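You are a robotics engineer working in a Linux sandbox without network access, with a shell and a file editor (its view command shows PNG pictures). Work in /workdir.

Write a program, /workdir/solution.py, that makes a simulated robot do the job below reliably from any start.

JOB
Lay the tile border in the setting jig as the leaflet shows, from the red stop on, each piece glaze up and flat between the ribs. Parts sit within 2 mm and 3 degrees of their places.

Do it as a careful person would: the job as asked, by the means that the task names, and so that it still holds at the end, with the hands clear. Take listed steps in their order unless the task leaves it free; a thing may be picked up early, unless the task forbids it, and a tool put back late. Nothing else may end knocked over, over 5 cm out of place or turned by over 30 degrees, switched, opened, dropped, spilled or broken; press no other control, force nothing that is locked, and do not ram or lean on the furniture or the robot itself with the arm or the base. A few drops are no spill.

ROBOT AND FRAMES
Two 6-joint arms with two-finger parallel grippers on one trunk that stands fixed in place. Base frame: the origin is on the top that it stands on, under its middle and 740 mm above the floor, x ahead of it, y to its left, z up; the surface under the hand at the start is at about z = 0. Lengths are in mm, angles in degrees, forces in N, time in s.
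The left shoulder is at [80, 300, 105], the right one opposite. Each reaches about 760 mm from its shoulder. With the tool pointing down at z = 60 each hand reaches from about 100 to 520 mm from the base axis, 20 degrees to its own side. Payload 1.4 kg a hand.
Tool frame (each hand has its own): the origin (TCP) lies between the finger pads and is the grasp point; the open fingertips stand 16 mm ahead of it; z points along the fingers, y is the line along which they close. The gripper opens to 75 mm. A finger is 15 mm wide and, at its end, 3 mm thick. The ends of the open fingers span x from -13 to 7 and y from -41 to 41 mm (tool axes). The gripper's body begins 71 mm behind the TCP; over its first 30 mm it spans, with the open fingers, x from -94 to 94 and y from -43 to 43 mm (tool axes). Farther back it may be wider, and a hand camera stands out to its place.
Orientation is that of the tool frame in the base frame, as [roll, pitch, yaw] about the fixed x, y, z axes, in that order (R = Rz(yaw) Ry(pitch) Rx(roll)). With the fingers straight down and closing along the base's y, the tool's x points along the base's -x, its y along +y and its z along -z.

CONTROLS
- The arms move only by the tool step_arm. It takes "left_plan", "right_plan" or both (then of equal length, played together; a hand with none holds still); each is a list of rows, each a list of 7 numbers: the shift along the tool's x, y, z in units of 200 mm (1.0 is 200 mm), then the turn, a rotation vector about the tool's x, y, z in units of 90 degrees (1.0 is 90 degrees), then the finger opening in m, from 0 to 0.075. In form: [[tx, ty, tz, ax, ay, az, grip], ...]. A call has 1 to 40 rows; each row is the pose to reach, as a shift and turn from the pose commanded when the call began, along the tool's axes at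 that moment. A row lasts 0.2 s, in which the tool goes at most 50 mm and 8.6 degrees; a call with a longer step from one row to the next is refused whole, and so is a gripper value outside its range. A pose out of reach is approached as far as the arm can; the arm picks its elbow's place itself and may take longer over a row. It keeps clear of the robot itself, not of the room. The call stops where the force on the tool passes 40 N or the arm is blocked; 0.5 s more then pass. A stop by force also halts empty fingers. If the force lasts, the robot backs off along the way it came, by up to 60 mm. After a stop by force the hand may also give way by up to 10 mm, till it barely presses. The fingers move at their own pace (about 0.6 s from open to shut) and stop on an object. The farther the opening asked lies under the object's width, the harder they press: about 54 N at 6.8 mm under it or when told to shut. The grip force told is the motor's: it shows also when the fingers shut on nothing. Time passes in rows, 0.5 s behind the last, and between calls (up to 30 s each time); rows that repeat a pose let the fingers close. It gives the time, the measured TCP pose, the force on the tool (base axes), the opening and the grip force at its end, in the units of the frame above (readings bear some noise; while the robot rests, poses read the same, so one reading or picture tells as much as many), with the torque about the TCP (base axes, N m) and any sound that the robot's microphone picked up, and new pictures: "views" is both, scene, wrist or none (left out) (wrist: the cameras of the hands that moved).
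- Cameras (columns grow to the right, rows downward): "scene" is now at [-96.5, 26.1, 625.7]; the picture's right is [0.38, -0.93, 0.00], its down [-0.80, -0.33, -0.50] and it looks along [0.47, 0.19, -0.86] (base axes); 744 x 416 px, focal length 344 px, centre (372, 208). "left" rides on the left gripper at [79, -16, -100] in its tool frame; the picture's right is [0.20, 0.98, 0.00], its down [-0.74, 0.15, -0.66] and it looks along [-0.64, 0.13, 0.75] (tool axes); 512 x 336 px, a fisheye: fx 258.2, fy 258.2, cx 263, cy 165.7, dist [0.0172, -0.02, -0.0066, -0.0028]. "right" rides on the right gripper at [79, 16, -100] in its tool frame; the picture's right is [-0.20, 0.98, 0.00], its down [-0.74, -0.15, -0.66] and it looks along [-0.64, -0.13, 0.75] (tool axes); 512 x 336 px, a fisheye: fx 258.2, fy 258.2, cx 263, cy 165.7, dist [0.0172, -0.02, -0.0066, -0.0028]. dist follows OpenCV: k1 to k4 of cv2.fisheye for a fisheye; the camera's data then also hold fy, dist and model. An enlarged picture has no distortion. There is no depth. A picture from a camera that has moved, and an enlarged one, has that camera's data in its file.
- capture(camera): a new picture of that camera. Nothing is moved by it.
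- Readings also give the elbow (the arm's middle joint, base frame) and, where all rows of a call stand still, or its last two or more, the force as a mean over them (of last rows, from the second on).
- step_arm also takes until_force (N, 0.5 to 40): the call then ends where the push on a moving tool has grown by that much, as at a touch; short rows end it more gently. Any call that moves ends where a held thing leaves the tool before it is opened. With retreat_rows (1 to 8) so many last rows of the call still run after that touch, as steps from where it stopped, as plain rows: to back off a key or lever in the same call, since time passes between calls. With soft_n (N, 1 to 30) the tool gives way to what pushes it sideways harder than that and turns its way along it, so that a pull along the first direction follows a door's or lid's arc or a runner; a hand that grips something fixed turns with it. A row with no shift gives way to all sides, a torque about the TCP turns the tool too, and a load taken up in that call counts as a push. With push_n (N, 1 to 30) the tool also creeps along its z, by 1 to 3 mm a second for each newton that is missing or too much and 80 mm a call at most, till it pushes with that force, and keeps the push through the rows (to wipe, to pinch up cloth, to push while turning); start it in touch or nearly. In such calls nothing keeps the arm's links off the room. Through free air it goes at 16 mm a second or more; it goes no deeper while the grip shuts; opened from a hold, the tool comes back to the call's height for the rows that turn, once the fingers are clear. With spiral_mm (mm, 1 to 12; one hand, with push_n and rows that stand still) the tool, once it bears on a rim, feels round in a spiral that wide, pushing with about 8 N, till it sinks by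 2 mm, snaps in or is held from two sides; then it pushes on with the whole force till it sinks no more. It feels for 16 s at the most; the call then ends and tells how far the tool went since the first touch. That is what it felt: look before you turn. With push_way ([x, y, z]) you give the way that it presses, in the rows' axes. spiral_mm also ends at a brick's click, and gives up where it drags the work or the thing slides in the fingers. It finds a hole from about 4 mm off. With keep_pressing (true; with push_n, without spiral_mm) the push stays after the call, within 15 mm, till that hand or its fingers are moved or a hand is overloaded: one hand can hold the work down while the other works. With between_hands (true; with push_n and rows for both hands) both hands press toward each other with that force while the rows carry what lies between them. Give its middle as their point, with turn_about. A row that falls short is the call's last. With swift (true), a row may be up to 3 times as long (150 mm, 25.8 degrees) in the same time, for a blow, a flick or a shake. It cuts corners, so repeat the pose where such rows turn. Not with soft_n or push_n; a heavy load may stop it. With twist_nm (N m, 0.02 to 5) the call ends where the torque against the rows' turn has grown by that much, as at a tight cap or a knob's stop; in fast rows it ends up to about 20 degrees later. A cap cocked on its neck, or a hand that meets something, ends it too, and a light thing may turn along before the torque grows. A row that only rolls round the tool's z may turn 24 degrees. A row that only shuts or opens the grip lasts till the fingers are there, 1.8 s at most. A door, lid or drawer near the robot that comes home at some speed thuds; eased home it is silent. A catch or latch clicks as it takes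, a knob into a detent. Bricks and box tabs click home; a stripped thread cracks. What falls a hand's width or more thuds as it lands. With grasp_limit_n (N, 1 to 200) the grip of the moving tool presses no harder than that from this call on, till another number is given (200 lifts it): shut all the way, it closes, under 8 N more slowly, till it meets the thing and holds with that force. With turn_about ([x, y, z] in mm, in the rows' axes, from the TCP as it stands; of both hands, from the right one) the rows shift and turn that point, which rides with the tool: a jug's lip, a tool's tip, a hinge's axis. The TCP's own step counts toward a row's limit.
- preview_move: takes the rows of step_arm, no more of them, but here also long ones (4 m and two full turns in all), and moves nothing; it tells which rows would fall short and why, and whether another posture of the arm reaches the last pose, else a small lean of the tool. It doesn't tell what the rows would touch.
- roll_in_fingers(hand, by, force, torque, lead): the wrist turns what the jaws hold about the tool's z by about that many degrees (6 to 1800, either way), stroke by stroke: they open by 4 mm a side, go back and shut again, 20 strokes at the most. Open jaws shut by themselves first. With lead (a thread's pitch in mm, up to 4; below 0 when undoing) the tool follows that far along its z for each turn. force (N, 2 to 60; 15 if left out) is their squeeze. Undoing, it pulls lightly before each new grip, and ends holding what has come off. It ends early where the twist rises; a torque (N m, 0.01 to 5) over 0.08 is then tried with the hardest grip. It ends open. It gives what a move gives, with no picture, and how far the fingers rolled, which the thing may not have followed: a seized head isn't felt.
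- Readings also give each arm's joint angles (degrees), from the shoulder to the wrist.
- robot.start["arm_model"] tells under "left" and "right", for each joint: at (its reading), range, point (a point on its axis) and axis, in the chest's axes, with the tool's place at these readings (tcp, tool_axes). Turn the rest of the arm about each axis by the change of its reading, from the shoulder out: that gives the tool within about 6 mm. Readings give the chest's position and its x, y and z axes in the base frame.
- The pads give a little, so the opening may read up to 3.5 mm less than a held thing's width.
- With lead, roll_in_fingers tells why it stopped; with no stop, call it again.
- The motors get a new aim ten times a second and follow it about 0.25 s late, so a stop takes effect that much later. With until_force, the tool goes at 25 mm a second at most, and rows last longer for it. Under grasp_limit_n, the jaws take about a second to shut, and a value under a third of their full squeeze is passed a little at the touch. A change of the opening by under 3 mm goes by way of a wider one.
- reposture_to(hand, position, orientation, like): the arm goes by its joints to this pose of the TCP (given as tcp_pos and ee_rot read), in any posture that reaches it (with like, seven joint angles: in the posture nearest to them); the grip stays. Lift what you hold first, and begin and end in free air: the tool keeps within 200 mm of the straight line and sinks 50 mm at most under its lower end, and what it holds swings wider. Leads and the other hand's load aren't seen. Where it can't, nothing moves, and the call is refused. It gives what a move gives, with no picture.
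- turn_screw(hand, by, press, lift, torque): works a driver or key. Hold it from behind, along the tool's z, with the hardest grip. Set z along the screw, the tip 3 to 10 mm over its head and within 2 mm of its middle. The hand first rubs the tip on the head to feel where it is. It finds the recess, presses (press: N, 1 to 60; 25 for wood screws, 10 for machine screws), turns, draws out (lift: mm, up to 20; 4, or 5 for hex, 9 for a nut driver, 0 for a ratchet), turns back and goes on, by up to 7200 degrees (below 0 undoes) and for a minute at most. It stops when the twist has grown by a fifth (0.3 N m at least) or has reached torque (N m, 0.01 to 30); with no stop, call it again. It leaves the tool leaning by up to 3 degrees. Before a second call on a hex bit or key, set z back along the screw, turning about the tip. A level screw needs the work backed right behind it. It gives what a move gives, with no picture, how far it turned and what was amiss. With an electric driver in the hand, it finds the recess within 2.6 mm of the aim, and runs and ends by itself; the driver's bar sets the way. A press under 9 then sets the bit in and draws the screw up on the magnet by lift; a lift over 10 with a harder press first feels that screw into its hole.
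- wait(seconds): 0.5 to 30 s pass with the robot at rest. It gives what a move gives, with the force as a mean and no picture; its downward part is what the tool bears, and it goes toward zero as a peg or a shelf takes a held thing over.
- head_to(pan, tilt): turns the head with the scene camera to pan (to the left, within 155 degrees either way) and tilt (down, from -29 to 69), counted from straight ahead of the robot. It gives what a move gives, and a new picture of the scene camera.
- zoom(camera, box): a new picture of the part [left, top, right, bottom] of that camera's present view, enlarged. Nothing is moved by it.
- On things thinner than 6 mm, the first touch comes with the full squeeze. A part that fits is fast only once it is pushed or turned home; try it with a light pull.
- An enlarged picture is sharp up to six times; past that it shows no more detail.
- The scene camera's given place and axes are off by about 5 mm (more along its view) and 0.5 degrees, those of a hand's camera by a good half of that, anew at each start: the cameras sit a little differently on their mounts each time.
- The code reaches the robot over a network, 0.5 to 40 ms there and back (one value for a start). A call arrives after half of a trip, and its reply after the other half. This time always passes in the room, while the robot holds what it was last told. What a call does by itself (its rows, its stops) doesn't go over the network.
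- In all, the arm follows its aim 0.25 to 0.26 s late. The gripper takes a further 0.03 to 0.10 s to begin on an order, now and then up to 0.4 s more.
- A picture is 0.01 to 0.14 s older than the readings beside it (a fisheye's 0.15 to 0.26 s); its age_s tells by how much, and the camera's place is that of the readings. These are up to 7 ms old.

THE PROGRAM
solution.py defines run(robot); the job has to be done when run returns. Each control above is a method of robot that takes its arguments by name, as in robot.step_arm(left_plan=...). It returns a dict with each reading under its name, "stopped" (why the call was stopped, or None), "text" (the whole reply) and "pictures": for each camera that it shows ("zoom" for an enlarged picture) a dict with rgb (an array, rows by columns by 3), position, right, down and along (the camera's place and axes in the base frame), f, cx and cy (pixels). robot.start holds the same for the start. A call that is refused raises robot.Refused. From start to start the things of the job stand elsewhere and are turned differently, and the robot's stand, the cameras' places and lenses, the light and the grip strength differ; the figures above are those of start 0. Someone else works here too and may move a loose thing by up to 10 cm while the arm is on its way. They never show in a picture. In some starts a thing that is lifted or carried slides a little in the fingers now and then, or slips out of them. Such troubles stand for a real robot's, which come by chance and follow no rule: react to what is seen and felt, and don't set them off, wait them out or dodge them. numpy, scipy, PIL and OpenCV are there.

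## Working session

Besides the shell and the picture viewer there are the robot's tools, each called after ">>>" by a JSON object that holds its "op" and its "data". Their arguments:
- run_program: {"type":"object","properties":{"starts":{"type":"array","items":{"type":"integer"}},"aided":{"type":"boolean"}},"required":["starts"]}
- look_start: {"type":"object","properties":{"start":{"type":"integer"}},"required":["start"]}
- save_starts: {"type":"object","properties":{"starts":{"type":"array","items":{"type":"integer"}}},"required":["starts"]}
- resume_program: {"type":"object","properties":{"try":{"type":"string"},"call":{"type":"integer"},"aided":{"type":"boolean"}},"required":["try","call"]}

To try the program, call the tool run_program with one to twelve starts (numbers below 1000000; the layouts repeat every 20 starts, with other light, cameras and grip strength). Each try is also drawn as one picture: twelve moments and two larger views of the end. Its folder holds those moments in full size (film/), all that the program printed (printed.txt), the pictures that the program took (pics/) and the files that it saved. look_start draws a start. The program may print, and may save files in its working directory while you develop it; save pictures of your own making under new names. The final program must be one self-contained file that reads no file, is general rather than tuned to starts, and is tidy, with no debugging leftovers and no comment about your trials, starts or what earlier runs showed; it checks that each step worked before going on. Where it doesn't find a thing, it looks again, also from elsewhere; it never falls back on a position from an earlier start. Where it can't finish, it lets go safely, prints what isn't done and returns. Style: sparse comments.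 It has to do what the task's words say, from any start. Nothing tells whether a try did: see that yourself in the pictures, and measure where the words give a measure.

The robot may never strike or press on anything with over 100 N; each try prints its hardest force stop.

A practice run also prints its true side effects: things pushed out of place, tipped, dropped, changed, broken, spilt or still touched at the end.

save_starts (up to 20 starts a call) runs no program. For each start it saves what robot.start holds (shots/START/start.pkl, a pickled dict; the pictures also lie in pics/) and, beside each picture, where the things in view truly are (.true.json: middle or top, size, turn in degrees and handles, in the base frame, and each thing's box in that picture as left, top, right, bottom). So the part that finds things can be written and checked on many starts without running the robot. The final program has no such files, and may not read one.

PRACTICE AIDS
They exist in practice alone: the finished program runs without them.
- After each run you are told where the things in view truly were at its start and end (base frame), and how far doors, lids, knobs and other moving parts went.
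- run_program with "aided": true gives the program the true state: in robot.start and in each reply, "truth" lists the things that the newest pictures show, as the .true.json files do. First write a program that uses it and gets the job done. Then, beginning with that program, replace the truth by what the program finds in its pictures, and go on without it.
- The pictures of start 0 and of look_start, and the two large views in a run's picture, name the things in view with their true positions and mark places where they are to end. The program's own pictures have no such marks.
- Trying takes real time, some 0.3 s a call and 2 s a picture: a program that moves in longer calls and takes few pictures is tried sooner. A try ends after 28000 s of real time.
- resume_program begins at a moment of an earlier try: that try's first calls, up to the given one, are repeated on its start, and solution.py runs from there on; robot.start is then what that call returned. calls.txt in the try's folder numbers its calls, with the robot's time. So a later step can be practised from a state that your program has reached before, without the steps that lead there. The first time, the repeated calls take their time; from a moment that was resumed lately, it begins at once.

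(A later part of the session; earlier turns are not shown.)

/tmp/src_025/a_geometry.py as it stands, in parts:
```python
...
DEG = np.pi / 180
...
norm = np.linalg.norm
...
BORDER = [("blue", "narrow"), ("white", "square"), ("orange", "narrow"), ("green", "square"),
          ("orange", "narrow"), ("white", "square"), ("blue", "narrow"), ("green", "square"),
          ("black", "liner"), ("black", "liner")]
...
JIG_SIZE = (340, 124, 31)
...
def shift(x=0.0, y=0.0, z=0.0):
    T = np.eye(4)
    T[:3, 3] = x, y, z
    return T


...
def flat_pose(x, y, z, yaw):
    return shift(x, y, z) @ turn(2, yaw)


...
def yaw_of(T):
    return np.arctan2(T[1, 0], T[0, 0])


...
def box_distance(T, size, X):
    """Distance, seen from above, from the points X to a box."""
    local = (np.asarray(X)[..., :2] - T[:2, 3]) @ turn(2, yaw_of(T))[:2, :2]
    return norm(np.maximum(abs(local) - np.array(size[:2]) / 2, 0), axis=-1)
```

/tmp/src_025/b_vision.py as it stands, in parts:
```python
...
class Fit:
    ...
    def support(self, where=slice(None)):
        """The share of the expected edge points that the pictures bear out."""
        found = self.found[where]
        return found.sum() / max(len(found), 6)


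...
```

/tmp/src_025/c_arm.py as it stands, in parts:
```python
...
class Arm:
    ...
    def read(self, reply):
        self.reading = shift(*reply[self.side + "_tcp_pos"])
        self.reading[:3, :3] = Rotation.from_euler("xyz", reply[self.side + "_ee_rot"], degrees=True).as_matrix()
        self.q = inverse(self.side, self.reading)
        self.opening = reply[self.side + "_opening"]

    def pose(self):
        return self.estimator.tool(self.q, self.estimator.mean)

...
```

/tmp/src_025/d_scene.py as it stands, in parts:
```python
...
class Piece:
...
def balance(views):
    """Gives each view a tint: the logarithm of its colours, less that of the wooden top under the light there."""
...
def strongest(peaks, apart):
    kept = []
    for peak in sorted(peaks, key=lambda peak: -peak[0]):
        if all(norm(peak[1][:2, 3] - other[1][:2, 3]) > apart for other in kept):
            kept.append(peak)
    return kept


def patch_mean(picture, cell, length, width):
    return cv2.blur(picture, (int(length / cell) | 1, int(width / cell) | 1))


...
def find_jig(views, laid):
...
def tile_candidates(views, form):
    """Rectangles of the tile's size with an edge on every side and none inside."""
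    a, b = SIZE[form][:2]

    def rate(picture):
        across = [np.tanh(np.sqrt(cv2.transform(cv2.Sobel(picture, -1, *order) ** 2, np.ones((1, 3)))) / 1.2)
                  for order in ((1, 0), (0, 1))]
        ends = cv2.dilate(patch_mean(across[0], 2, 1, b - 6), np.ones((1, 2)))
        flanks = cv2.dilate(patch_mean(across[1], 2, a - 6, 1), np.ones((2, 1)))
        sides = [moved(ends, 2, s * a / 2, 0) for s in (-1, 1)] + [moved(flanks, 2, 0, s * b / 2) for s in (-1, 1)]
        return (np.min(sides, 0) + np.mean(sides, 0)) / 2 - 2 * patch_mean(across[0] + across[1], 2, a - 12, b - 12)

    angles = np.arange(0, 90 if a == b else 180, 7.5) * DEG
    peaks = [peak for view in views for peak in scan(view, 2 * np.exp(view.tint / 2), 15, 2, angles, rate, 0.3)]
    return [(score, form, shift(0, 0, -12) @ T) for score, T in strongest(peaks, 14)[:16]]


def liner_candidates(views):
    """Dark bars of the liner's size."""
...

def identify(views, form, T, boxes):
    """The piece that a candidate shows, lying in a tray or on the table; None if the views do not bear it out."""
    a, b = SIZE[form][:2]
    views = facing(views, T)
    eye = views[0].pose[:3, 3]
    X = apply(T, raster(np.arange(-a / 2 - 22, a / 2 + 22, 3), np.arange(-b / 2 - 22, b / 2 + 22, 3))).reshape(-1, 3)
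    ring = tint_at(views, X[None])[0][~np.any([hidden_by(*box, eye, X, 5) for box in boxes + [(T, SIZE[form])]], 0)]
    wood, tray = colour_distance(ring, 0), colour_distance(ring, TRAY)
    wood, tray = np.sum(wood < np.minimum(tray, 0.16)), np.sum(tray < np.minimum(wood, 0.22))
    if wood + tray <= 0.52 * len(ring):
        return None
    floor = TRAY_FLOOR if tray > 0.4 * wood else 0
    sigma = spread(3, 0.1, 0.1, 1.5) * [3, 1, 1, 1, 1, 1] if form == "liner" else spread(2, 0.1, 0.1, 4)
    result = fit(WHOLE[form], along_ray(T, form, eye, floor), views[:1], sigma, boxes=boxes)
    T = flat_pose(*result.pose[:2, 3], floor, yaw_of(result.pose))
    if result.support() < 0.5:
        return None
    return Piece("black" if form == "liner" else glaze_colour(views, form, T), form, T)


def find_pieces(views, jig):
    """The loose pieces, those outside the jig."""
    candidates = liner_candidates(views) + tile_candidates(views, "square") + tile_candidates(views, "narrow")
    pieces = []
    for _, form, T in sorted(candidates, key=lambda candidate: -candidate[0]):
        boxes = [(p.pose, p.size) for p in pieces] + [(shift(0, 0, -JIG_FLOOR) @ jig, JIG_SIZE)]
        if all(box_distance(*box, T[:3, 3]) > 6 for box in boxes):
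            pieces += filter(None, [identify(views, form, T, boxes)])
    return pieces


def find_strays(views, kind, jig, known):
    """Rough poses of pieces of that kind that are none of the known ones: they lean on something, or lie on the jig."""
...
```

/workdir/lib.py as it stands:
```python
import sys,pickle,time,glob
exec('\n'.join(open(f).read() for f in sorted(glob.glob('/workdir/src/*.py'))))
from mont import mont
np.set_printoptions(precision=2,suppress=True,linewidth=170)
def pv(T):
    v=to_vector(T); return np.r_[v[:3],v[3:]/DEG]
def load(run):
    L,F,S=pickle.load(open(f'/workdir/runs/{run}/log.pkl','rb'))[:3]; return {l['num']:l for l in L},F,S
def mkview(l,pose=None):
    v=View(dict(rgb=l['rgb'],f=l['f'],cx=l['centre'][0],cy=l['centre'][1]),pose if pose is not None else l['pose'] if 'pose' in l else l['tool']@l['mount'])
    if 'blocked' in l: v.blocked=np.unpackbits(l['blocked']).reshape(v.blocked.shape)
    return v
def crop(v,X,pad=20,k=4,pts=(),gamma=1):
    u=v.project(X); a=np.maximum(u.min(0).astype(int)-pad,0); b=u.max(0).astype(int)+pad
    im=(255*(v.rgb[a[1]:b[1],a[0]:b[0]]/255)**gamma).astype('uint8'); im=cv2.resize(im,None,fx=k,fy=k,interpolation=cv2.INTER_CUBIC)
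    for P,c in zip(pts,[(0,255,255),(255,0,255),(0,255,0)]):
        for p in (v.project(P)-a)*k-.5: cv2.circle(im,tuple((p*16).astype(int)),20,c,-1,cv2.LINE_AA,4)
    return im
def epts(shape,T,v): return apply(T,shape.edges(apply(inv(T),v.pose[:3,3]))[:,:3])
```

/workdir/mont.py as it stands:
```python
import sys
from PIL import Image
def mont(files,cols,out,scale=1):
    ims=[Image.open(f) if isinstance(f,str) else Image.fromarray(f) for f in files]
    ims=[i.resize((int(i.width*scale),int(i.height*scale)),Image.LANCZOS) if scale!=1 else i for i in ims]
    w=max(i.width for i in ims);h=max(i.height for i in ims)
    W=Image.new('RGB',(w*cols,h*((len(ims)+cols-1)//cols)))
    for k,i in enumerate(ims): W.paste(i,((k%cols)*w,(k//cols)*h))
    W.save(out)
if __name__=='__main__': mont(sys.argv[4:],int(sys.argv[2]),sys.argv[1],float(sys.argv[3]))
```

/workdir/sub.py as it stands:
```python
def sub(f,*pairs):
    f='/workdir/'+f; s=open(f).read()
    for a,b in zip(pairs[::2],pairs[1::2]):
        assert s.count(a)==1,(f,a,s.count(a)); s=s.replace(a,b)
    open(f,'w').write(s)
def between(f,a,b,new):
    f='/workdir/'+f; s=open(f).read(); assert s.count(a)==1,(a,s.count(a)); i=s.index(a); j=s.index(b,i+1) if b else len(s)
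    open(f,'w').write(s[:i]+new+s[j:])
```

```bash
cd /workdir && sed -i "s/if 'blocked' in l: v.blocked/if 'blocked' in l and l['blocked'].ndim==1: v.blocked/" lib.py && sed -i 's/Pool(6)/Pool(2)/' t_cand2.py && time python t_cand2.py 2>&1 | cut -c1-200
```

```text
blue narrow tile 102 score pct0,2,10,50 [0.14 0.34 0.45 0.77] minside [0.82 0.88 0.93] inner [0.08 0.25 0.31 0.39] inner2 [0.08 0.25 0.32 0.4 ]
green square tile 104 score pct0,2,10,50 [0.71 0.72 0.74 0.83] minside [0.92 0.93 0.97] inner [0.07 0.12 0.13 0.14] inner2 [0.07 0.11 0.13 0.14]
grey square tile 20 score pct0,2,10,50 [0.   0.   0.54 0.85] minside [0.   0.   0.96] inner [0.06 0.07 0.08 0.09] inner2 [0.05 0.05 0.05 0.05]
orange narrow tile 97 score pct0,2,10,50 [0.67 0.67 0.7  0.75] minside [0.86 0.88 0.92] inner [0.09 0.12 0.14 0.15] inner2 [0.09 0.12 0.14 0.15]
white narrow tile 25 score pct0,2,10,50 [0.92 0.92 0.93 0.94] minside [1. 1. 1.] inner [0.03 0.03 0.04 0.04] inner2 [0.03 0.03 0.04 0.04]
white square tile 99 score pct0,2,10,50 [0.6  0.91 0.92 0.94] minside [0.92 1.   1.  ] inner [0.03 0.04 0.05 0.17] inner2 [0.03 0.03 0.04 0.05]
('020_start15_7', 'grey square tile', [441.0, 573.0, 10.0], array([0., 0., 0., 0.], dtype=float32))
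('020_start16_5', 'grey square tile', [422.0, 591.0, 10.0], array([0., 0., 0., 0.], dtype=float32))
('026_start57_2', 'blue narrow tile', [210.0, 558.0, 10.0], array([0.89, 0.93, 0.39, 0.39], dtype=float32))
('026_start57_1', 'blue narrow tile', [210.0, 558.0, 10.0], array([0.91, 0.94, 0.37, 0.4 ], dtype=float32))
('025_start20_0', 'blue narrow tile', [176.0, 543.0, 10.0], array([0.95, 0.97, 0.31, 0.32], dtype=float32))
('020_start17_0', 'blue narrow tile', [204.0, 506.0, 10.0], array([0.94, 0.97, 0.29, 0.29], dtype=float32))
('026_start53_0', 'blue narrow tile', [183.0, 498.0, 10.0], array([0.96, 0.96, 0.28, 0.25], dtype=float32))
('026_start57_0', 'blue narrow tile', [204.0, 506.0, 10.0], array([0.92, 0.95, 0.27, 0.25], dtype=float32))
('020_start13_0', 'blue narrow tile', [183.0, 498.0, 10.0], array([0.95, 0.97, 0.28, 0.25], dtype=float32))
('020_start16_0', 'blue narrow tile', [224.0, 509.0, 10.0], array([0.9 , 0.95, 0.25, 0.22], dtype=float32))
('026_start37_0', 'blue narrow tile', [204.0, 506.0, 10.0], array([0.92, 0.94, 0.25, 0.25], dtype=float32))
('026_start33_0', 'blue narrow tile', [183.0, 498.0, 10.0], array([0.98, 0.98, 0.27, 0.27], dtype=float32))
('025_start34_0', 'blue narrow tile', [237.0, 473.0, 10.0], array([0.92, 0.96, 0.24, 0.26], dtype=float32))
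('020_start10_0', 'blue narrow tile', [251.0, 471.0, 10.0], array([0.94, 0.96, 0.24, 0.26], dtype=float32))
real	0m29.379s
user	0m48.560s
sys	0m7.545s
```

```bash
cd /workdir && python - <<'E'
from sub import *
sub('src/d_scene.py',"np.mean(sides, 0)) / 2 - 2 * patch_mean(","np.mean(sides, 0)) / 2 - patch_mean(","15, 2, angles, rate, 0.3)]","15, 2, angles, rate, 0.35)]","strongest(peaks, 14)[:16]]","strongest(peaks, 14)[:30]]")
E
cat > t_scene2.py <<'E'
import os; os.environ['OMP_NUM_THREADS']='1'; os.environ['OPENBLAS_NUM_THREADS']='1'
exec(open('/workdir/lib.py').read())
cv2.setNumThreads(1)
from multiprocessing import Pool
def one(f):
    tr,S=pickle.load(open(f,'rb')); t=time.time(); V=[mkview(s) for s in S]; balance(V); laid=S[0].get('laid',{})
    J=find_jig(V,laid)
    if J is None: return f[8:-4],'NO JIG',0,[]
    ps=find_pieces(V,J); out=[]; seen=set()
    T=[x for x in tr if (x['name'].endswith('tile') or 'liner' in x['name']) and not (x['foot_top_z'][0]==22 and x['tilt']<1)]
    for p in ps:
        i=min(range(len(T)),key=lambda i:norm(p.pose[:2,3]-T[i]['centre'][:2]),default=None); x=T[i] if T else None
        if x and norm(p.pose[:2,3]-x['centre'][:2])<22 and p.form in x['name']:
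            seen.add(i); dy=(yaw_of(p.pose)/DEG-x['yaw']+45)%90-45
            if p.colour not in x['name'] or p.pose[2,3]!=x['foot_top_z'][0] or abs(dy)>4: out.append(f'{x["name"]} z{x["foot_top_z"]}:{p} z{p.pose[2,3]} dyaw {dy:.0f}')
        elif p.kind in BORDER: out.append(f'EXTRA {p} {p.pose[:3,3].round()}')
    out+=[f'MISSED {T[i]["name"]} {T[i]["centre"]} tilt {T[i]["tilt"]}' for i in range(len(T)) if i not in seen and 'grey' not in T[i]['name']]
    known=ps+[Piece(*BORDER[s],J@L) for s,L in laid.items()]
    if 'strays' in sys.argv:
        for kind in set(BORDER): out+=[f'STRAY {p} {p.pose[:3,3].round()}' for p in find_strays(V,kind,J,known)[:1]]
    return f[8:-4],' | '.join(out),time.time()-t
if __name__=='__main__':
    fs=[f for f in sorted(glob.glob('/tmp/sv/*.pkl')) if not [a for a in sys.argv[1:] if a!='strays'] or any(a in f for a in sys.argv[1:])]; ts=[]
    for r in Pool(2).imap(one,fs):
        ts.append(r[2])
        if r[1]: print(*r[:2],flush=True)
    print(len(ts),'surveys, mean %.1f max %.1f s'%(np.mean(ts),max(ts)))
E
timeout 570 python t_scene2.py > /tmp/scene2.txt 2>&1; cut -c1-220 /tmp/scene2.txt
```

```text
020_start10_10 MISSED black pencil liner [360.0, 207.0, 70.0] tilt 0 | MISSED black pencil liner [185.0, 36.0, 11.0] tilt 0
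020_start10_3 MISSED black pencil liner [419.0, 170.0, 68.0] tilt 1 | MISSED black pencil liner [422.0, 167.0, 54.0] tilt 2
020_start10_4 MISSED black pencil liner [356.0, 194.0, 66.0] tilt 1 | MISSED black pencil liner [189.0, 30.0, 11.0] tilt 0
020_start10_5 MISSED black pencil liner [355.0, 191.0, 67.0] tilt 0 | MISSED black pencil liner [206.0, 185.0, 11.0] tilt 0
020_start10_6 NO JIG
020_start10_8 MISSED black pencil liner [365.0, 219.0, 66.0] tilt 0
020_start10_9 MISSED black pencil liner [191.0, 170.0, 11.0] tilt 0 | MISSED black pencil liner [351.0, 183.0, 67.0] tilt 0 | MISSED black pencil liner [185.0, 35.0, 11.0] tilt 0
020_start11_4 NO JIG
020_start11_5 MISSED black pencil liner [333.0, 154.0, 68.0] tilt 0 | MISSED black pencil liner [335.0, 154.0, 53.0] tilt 2
020_start11_6 MISSED black pencil liner [148.0, -6.0, 11.0] tilt 0
020_start11_7 MISSED black pencil liner [194.0, 204.0, 11.0] tilt 0
020_start11_8 EXTRA black liner [463. 159.   0.] | MISSED black pencil liner [403.0, 156.0, 67.0] tilt 0
020_start15_1 EXTRA white square [572. 155.   0.]
020_start15_2 white square tile z[4.0, 39.0]:white square z4.0 dyaw 8
020_start15_6 NO JIG
020_start15_7 EXTRA white square [562.  15.   0.] | MISSED black pencil liner [403.0, 167.0, 66.0] tilt 0 | MISSED black pencil liner [406.0, 155.0, 51.0] tilt 2
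020_start16_0 EXTRA white square [567. 160.   0.]
020_start16_1 EXTRA orange narrow [ 578. -103.    0.]
020_start16_2 MISSED black pencil liner [290.0, 179.0, 65.0] tilt 1 | MISSED black pencil liner [286.0, 215.0, 55.0] tilt 2 | MISSED black pencil liner [285.0, 203.0, 53.0] tilt 3
020_start16_3 EXTRA white square [567. 160.   0.] | MISSED black pencil liner [146.0, 23.0, 11.0] tilt 0
020_start16_5 NO JIG
020_start16_7 black pencil liner z[12.0, 41.0]:black liner z4.0 dyaw -1
020_start16_9 EXTRA black liner [300. -51.   4.] | MISSED black pencil liner [265.0, -67.0, 27.0] tilt 1
020_start17_2 MISSED black pencil liner [312.0, 162.0, 66.0] tilt 1
020_start18_0 EXTRA orange narrow [461. 524.   4.] | MISSED orange narrow tile [447.0, 507.0, 10.0] tilt 0
020_start18_4 MISSED black pencil liner [333.0, 152.0, 69.0] tilt 0 | MISSED black pencil liner [334.0, 154.0, 55.0] tilt 2
020_start18_5 NO JIG
020_start18_6 MISSED black pencil liner [164.0, 16.0, 11.0] tilt 0
020_start18_8 MISSED black pencil liner [163.0, -8.0, 11.0] tilt 0
020_start19_0 EXTRA black liner [ 311. -197.    4.] | MISSED black pencil liner [333.0, -201.0, 15.0] tilt 0
020_start19_1 MISSED black pencil liner [324.0, 45.0, 67.0] tilt 0 | MISSED black pencil liner [318.0, 48.0, 54.0] tilt 2
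020_start19_2 MISSED black pencil liner [313.0, -409.0, 11.0] tilt 0 | MISSED black pencil liner [282.0, -17.0, 11.0] tilt 0
020_start19_5 MISSED black pencil liner [272.0, 201.0, 11.0] tilt 0
020_start5_1 MISSED black pencil liner [351.0, 157.0, 62.0] tilt 2 | MISSED black pencil liner [340.0, -309.0, 11.0] tilt 0 | MISSED black pencil liner [346.0, 154.0, 50.0] tilt 3 | MISSED black pencil liner [356.0, 162.
020_start5_2 MISSED black pencil liner [347.0, 154.0, 49.0] tilt 3 | MISSED black pencil liner [356.0, 164.0, 50.0] tilt 2
020_start5_3 MISSED black pencil liner [351.0, 162.0, 66.0] tilt 1 | MISSED black pencil liner [355.0, 164.0, 54.0] tilt 2
020_start5_4 NO JIG
020_start6_2 EXTRA black liner [411. 414.   0.] | MISSED black pencil liner [375.0, -247.0, 66.0] tilt 0 | MISSED black pencil liner [372.0, -611.0, 15.0] tilt 0 | MISSED black pencil liner [370.0, -244.0, 54.0] tilt 2
020_start6_3 EXTRA black liner [410. 414.   0.] | MISSED black pencil liner [370.0, -588.0, 12.0] tilt 90
020_start6_4 EXTRA black liner [408. 415.   0.]
020_start7_1 MISSED black pencil liner [286.0, 192.0, 66.0] tilt 1 | MISSED black pencil liner [287.0, 203.0, 52.0] tilt 3
020_start8_3 MISSED black pencil liner [412.0, 181.0, 67.0] tilt 0 | MISSED black pencil liner [418.0, 174.0, 55.0] tilt 2
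```

```bash
cd /workdir && awk '/PICK call/{n++} n==1' runs/026_start25/dbg.txt | grep -vE '^\[[0-9]+\]   settle' | cut -c1-190 | head -40
```

```text
[149] PICK call 54 left  blue narrow [222.74 497.82   4.  ] spin 0 tilt 0 
[171]    fit#13 narrow sup 0.87/82 [-8.3   2.01 -1.37 -0.05  0.01  0.15]
[177]   touch 1.2 2 tipz 4.5
[177]    fit#14 narrow sup 0.97/77 [ 1.09  0.15 -0.36  0.14 -0.01  0.1 ]
[181] grasped 47.2 narrow hold [-0.08  0.    0.12  0.   -0.02  0.  ]
[202]    fit#15 jig sup 1.00/67 [ 1.54  0.66  0.28  0.    0.   -0.19]
[202]    fit#15 narrow sup 0.79/67 [-1.25 -0.83 -0.79  0.15 -0.05 -0.02]
[202]    fit#15 narrow sup 0.87/68 [ 0.31 -0.1  -3.67 -0.3  -0.4  -0.31]
[202]   inspect [ 0.25 -0.45 21.99 -0.09 -0.19  0.28] tips 4.9  [-1.3 -0.8 -0.8  0.1 -0.  -0. ] TRUE blue narrow tile [-1.16 -0.38] z[38.0, 55.0] mid 18.0 tilt 12
[205]    fit#16 jig sup 0.98/64 [ 0.1   0.04  0.21  0.01 -0.03  0.07]
[205]    fit#16 narrow sup 0.85/67 [-1.24 -1.01 -0.56  0.26 -0.4  -0.1 ]
[205]    fit#16 narrow sup 0.84/67 [-0.83 -0.88 -1.1   0.7  -2.07  0.19]
[205]   inspect [ 0.14 -0.99 14.69 -0.08 -0.53 -0.08] tips 4.6  [-1.2 -1.  -0.6  0.3 -0.4 -0.1] TRUE blue narrow tile [-1.16 -0.38] z[30.0, 47.0] mid 11.0 tilt 12
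[211]   sink 3 [ 1.83 -0.43 -4.77  0.1   0.35 -0.06]
[211]   INSERT False () [-1.92 -0.45  5.81 -0.1   0.35  0.06] [-1.2 -1.  -0.6  0.3 -0.4 -0.1]
[216]    fit#17 jig sup 0.98/66 [-0.02 -0.11 -0.01  0.01 -0.02  0.02]
[216]    fit#17 narrow sup 0.79/67 [-1.22 -0.67 -0.53  0.1  -0.39 -0.16]
[216]    fit#17 narrow sup 0.91/67 [ 0.07 -0.74 -1.75  0.26 -8.75 -0.01]
[216]   inspect [ 1.07  0.43 13.68  0.   -8.29 -0.06] tips 5.3 SLID [ 0.1 -0.7 -1.8  0.3 -8.7 -0. ] TRUE blue narrow tile [-1.13 -1.8 ] z[31.0, 47.0] mid 11.0 tilt 11
[225]   sink 3 [ 1.21 -0.29 -2.1  -0.06  0.46 -0.07]
[225]   INSERT False () [-1.05 -0.26  3.31  0.07  0.46  0.06] [ 0.1 -0.7 -1.8  0.3 -8.7 -0. ]
[229]    fit#18 jig sup 1.00/68 [0.97 0.49 0.18 0.01 0.05 0.03]
[229]    fit#18 narrow sup 0.63/63 [ 1.11 -0.65  0.31  0.19  0.16 -0.01]
[229]    fit#18 narrow sup 0.76/67 [-0.66 -0.7  -1.99  0.76 -0.93  0.68]
[229]   inspect [-0.39  0.93 14.13  0.54  7.9   0.55] tips 6.0  [-0.7 -0.7 -2.   0.8 -0.9  0.7] TRUE blue narrow tile [-1.13 -1.8 ] z[32.0, 46.0] mid 11.0 tilt 3
[240]   sink 3 [ 0.67  0.21 -3.4   0.18  0.25 -0.23]
[240]   INSERT False () [-0.71  0.18  4.43 -0.17  0.25  0.23] [-0.7 -0.7 -2.   0.8 -0.9  0.7]
[245]    fit#19 jig sup 1.00/66 [-0.12 -0.15  0.32 -0.   -0.02  0.14]
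[245]    fit#19 narrow sup 0.81/67 [-1.24 -0.84 -0.63 -0.05 -0.32 -0.08]
[245]    fit#19 narrow sup 0.88/67 [ 0.17 -0.73 -2.1  -0.34 -8.53 -0.15]
[245]   inspect [-1.15  0.32 16.39 -0.89  0.48 -1.06] tips 4.7  [-1.2 -0.8 -0.6 -0.1 -0.3 -0.1] TRUE blue narrow tile [-0.44 -1.08] z[32.0, 49.0] mid 12.0 tilt 11
[256]   sink 3 [ 0.98 -0.17 -3.99 -0.08  0.33 -0.12]
[256]   INSERT False () [-1.07 -0.15  5.02  0.08  0.33  0.12] [-1.2 -0.8 -0.6 -0.1 -0.3 -0.1]
[256] TROUBLE the blue narrow does not go into its place call 124 pic 19
[256] PUT call 124 [221.88 491.63   4.31]
[277]    fit#20 narrow sup 0.52/67 [-1.39  0.59 -0.65 -0.05 -0.24 -0.07]
[277]    fit#20 narrow sup 0.84/68 [ 1.15  0.22 -5.4  -0.1  -1.49 -0.19]
[283]   sink 3 [-0.46 -0.43 -1.34  0.06 -0.51 -0.13]
[297] survey jig [339.43 193.66] 44 far 505 black liner 358,-314,0; black liner 342,-129,4; white square 238,-53,4; white narrow 306,-56,4; white square 325,624,4; grey square 413,605,4; gre
```

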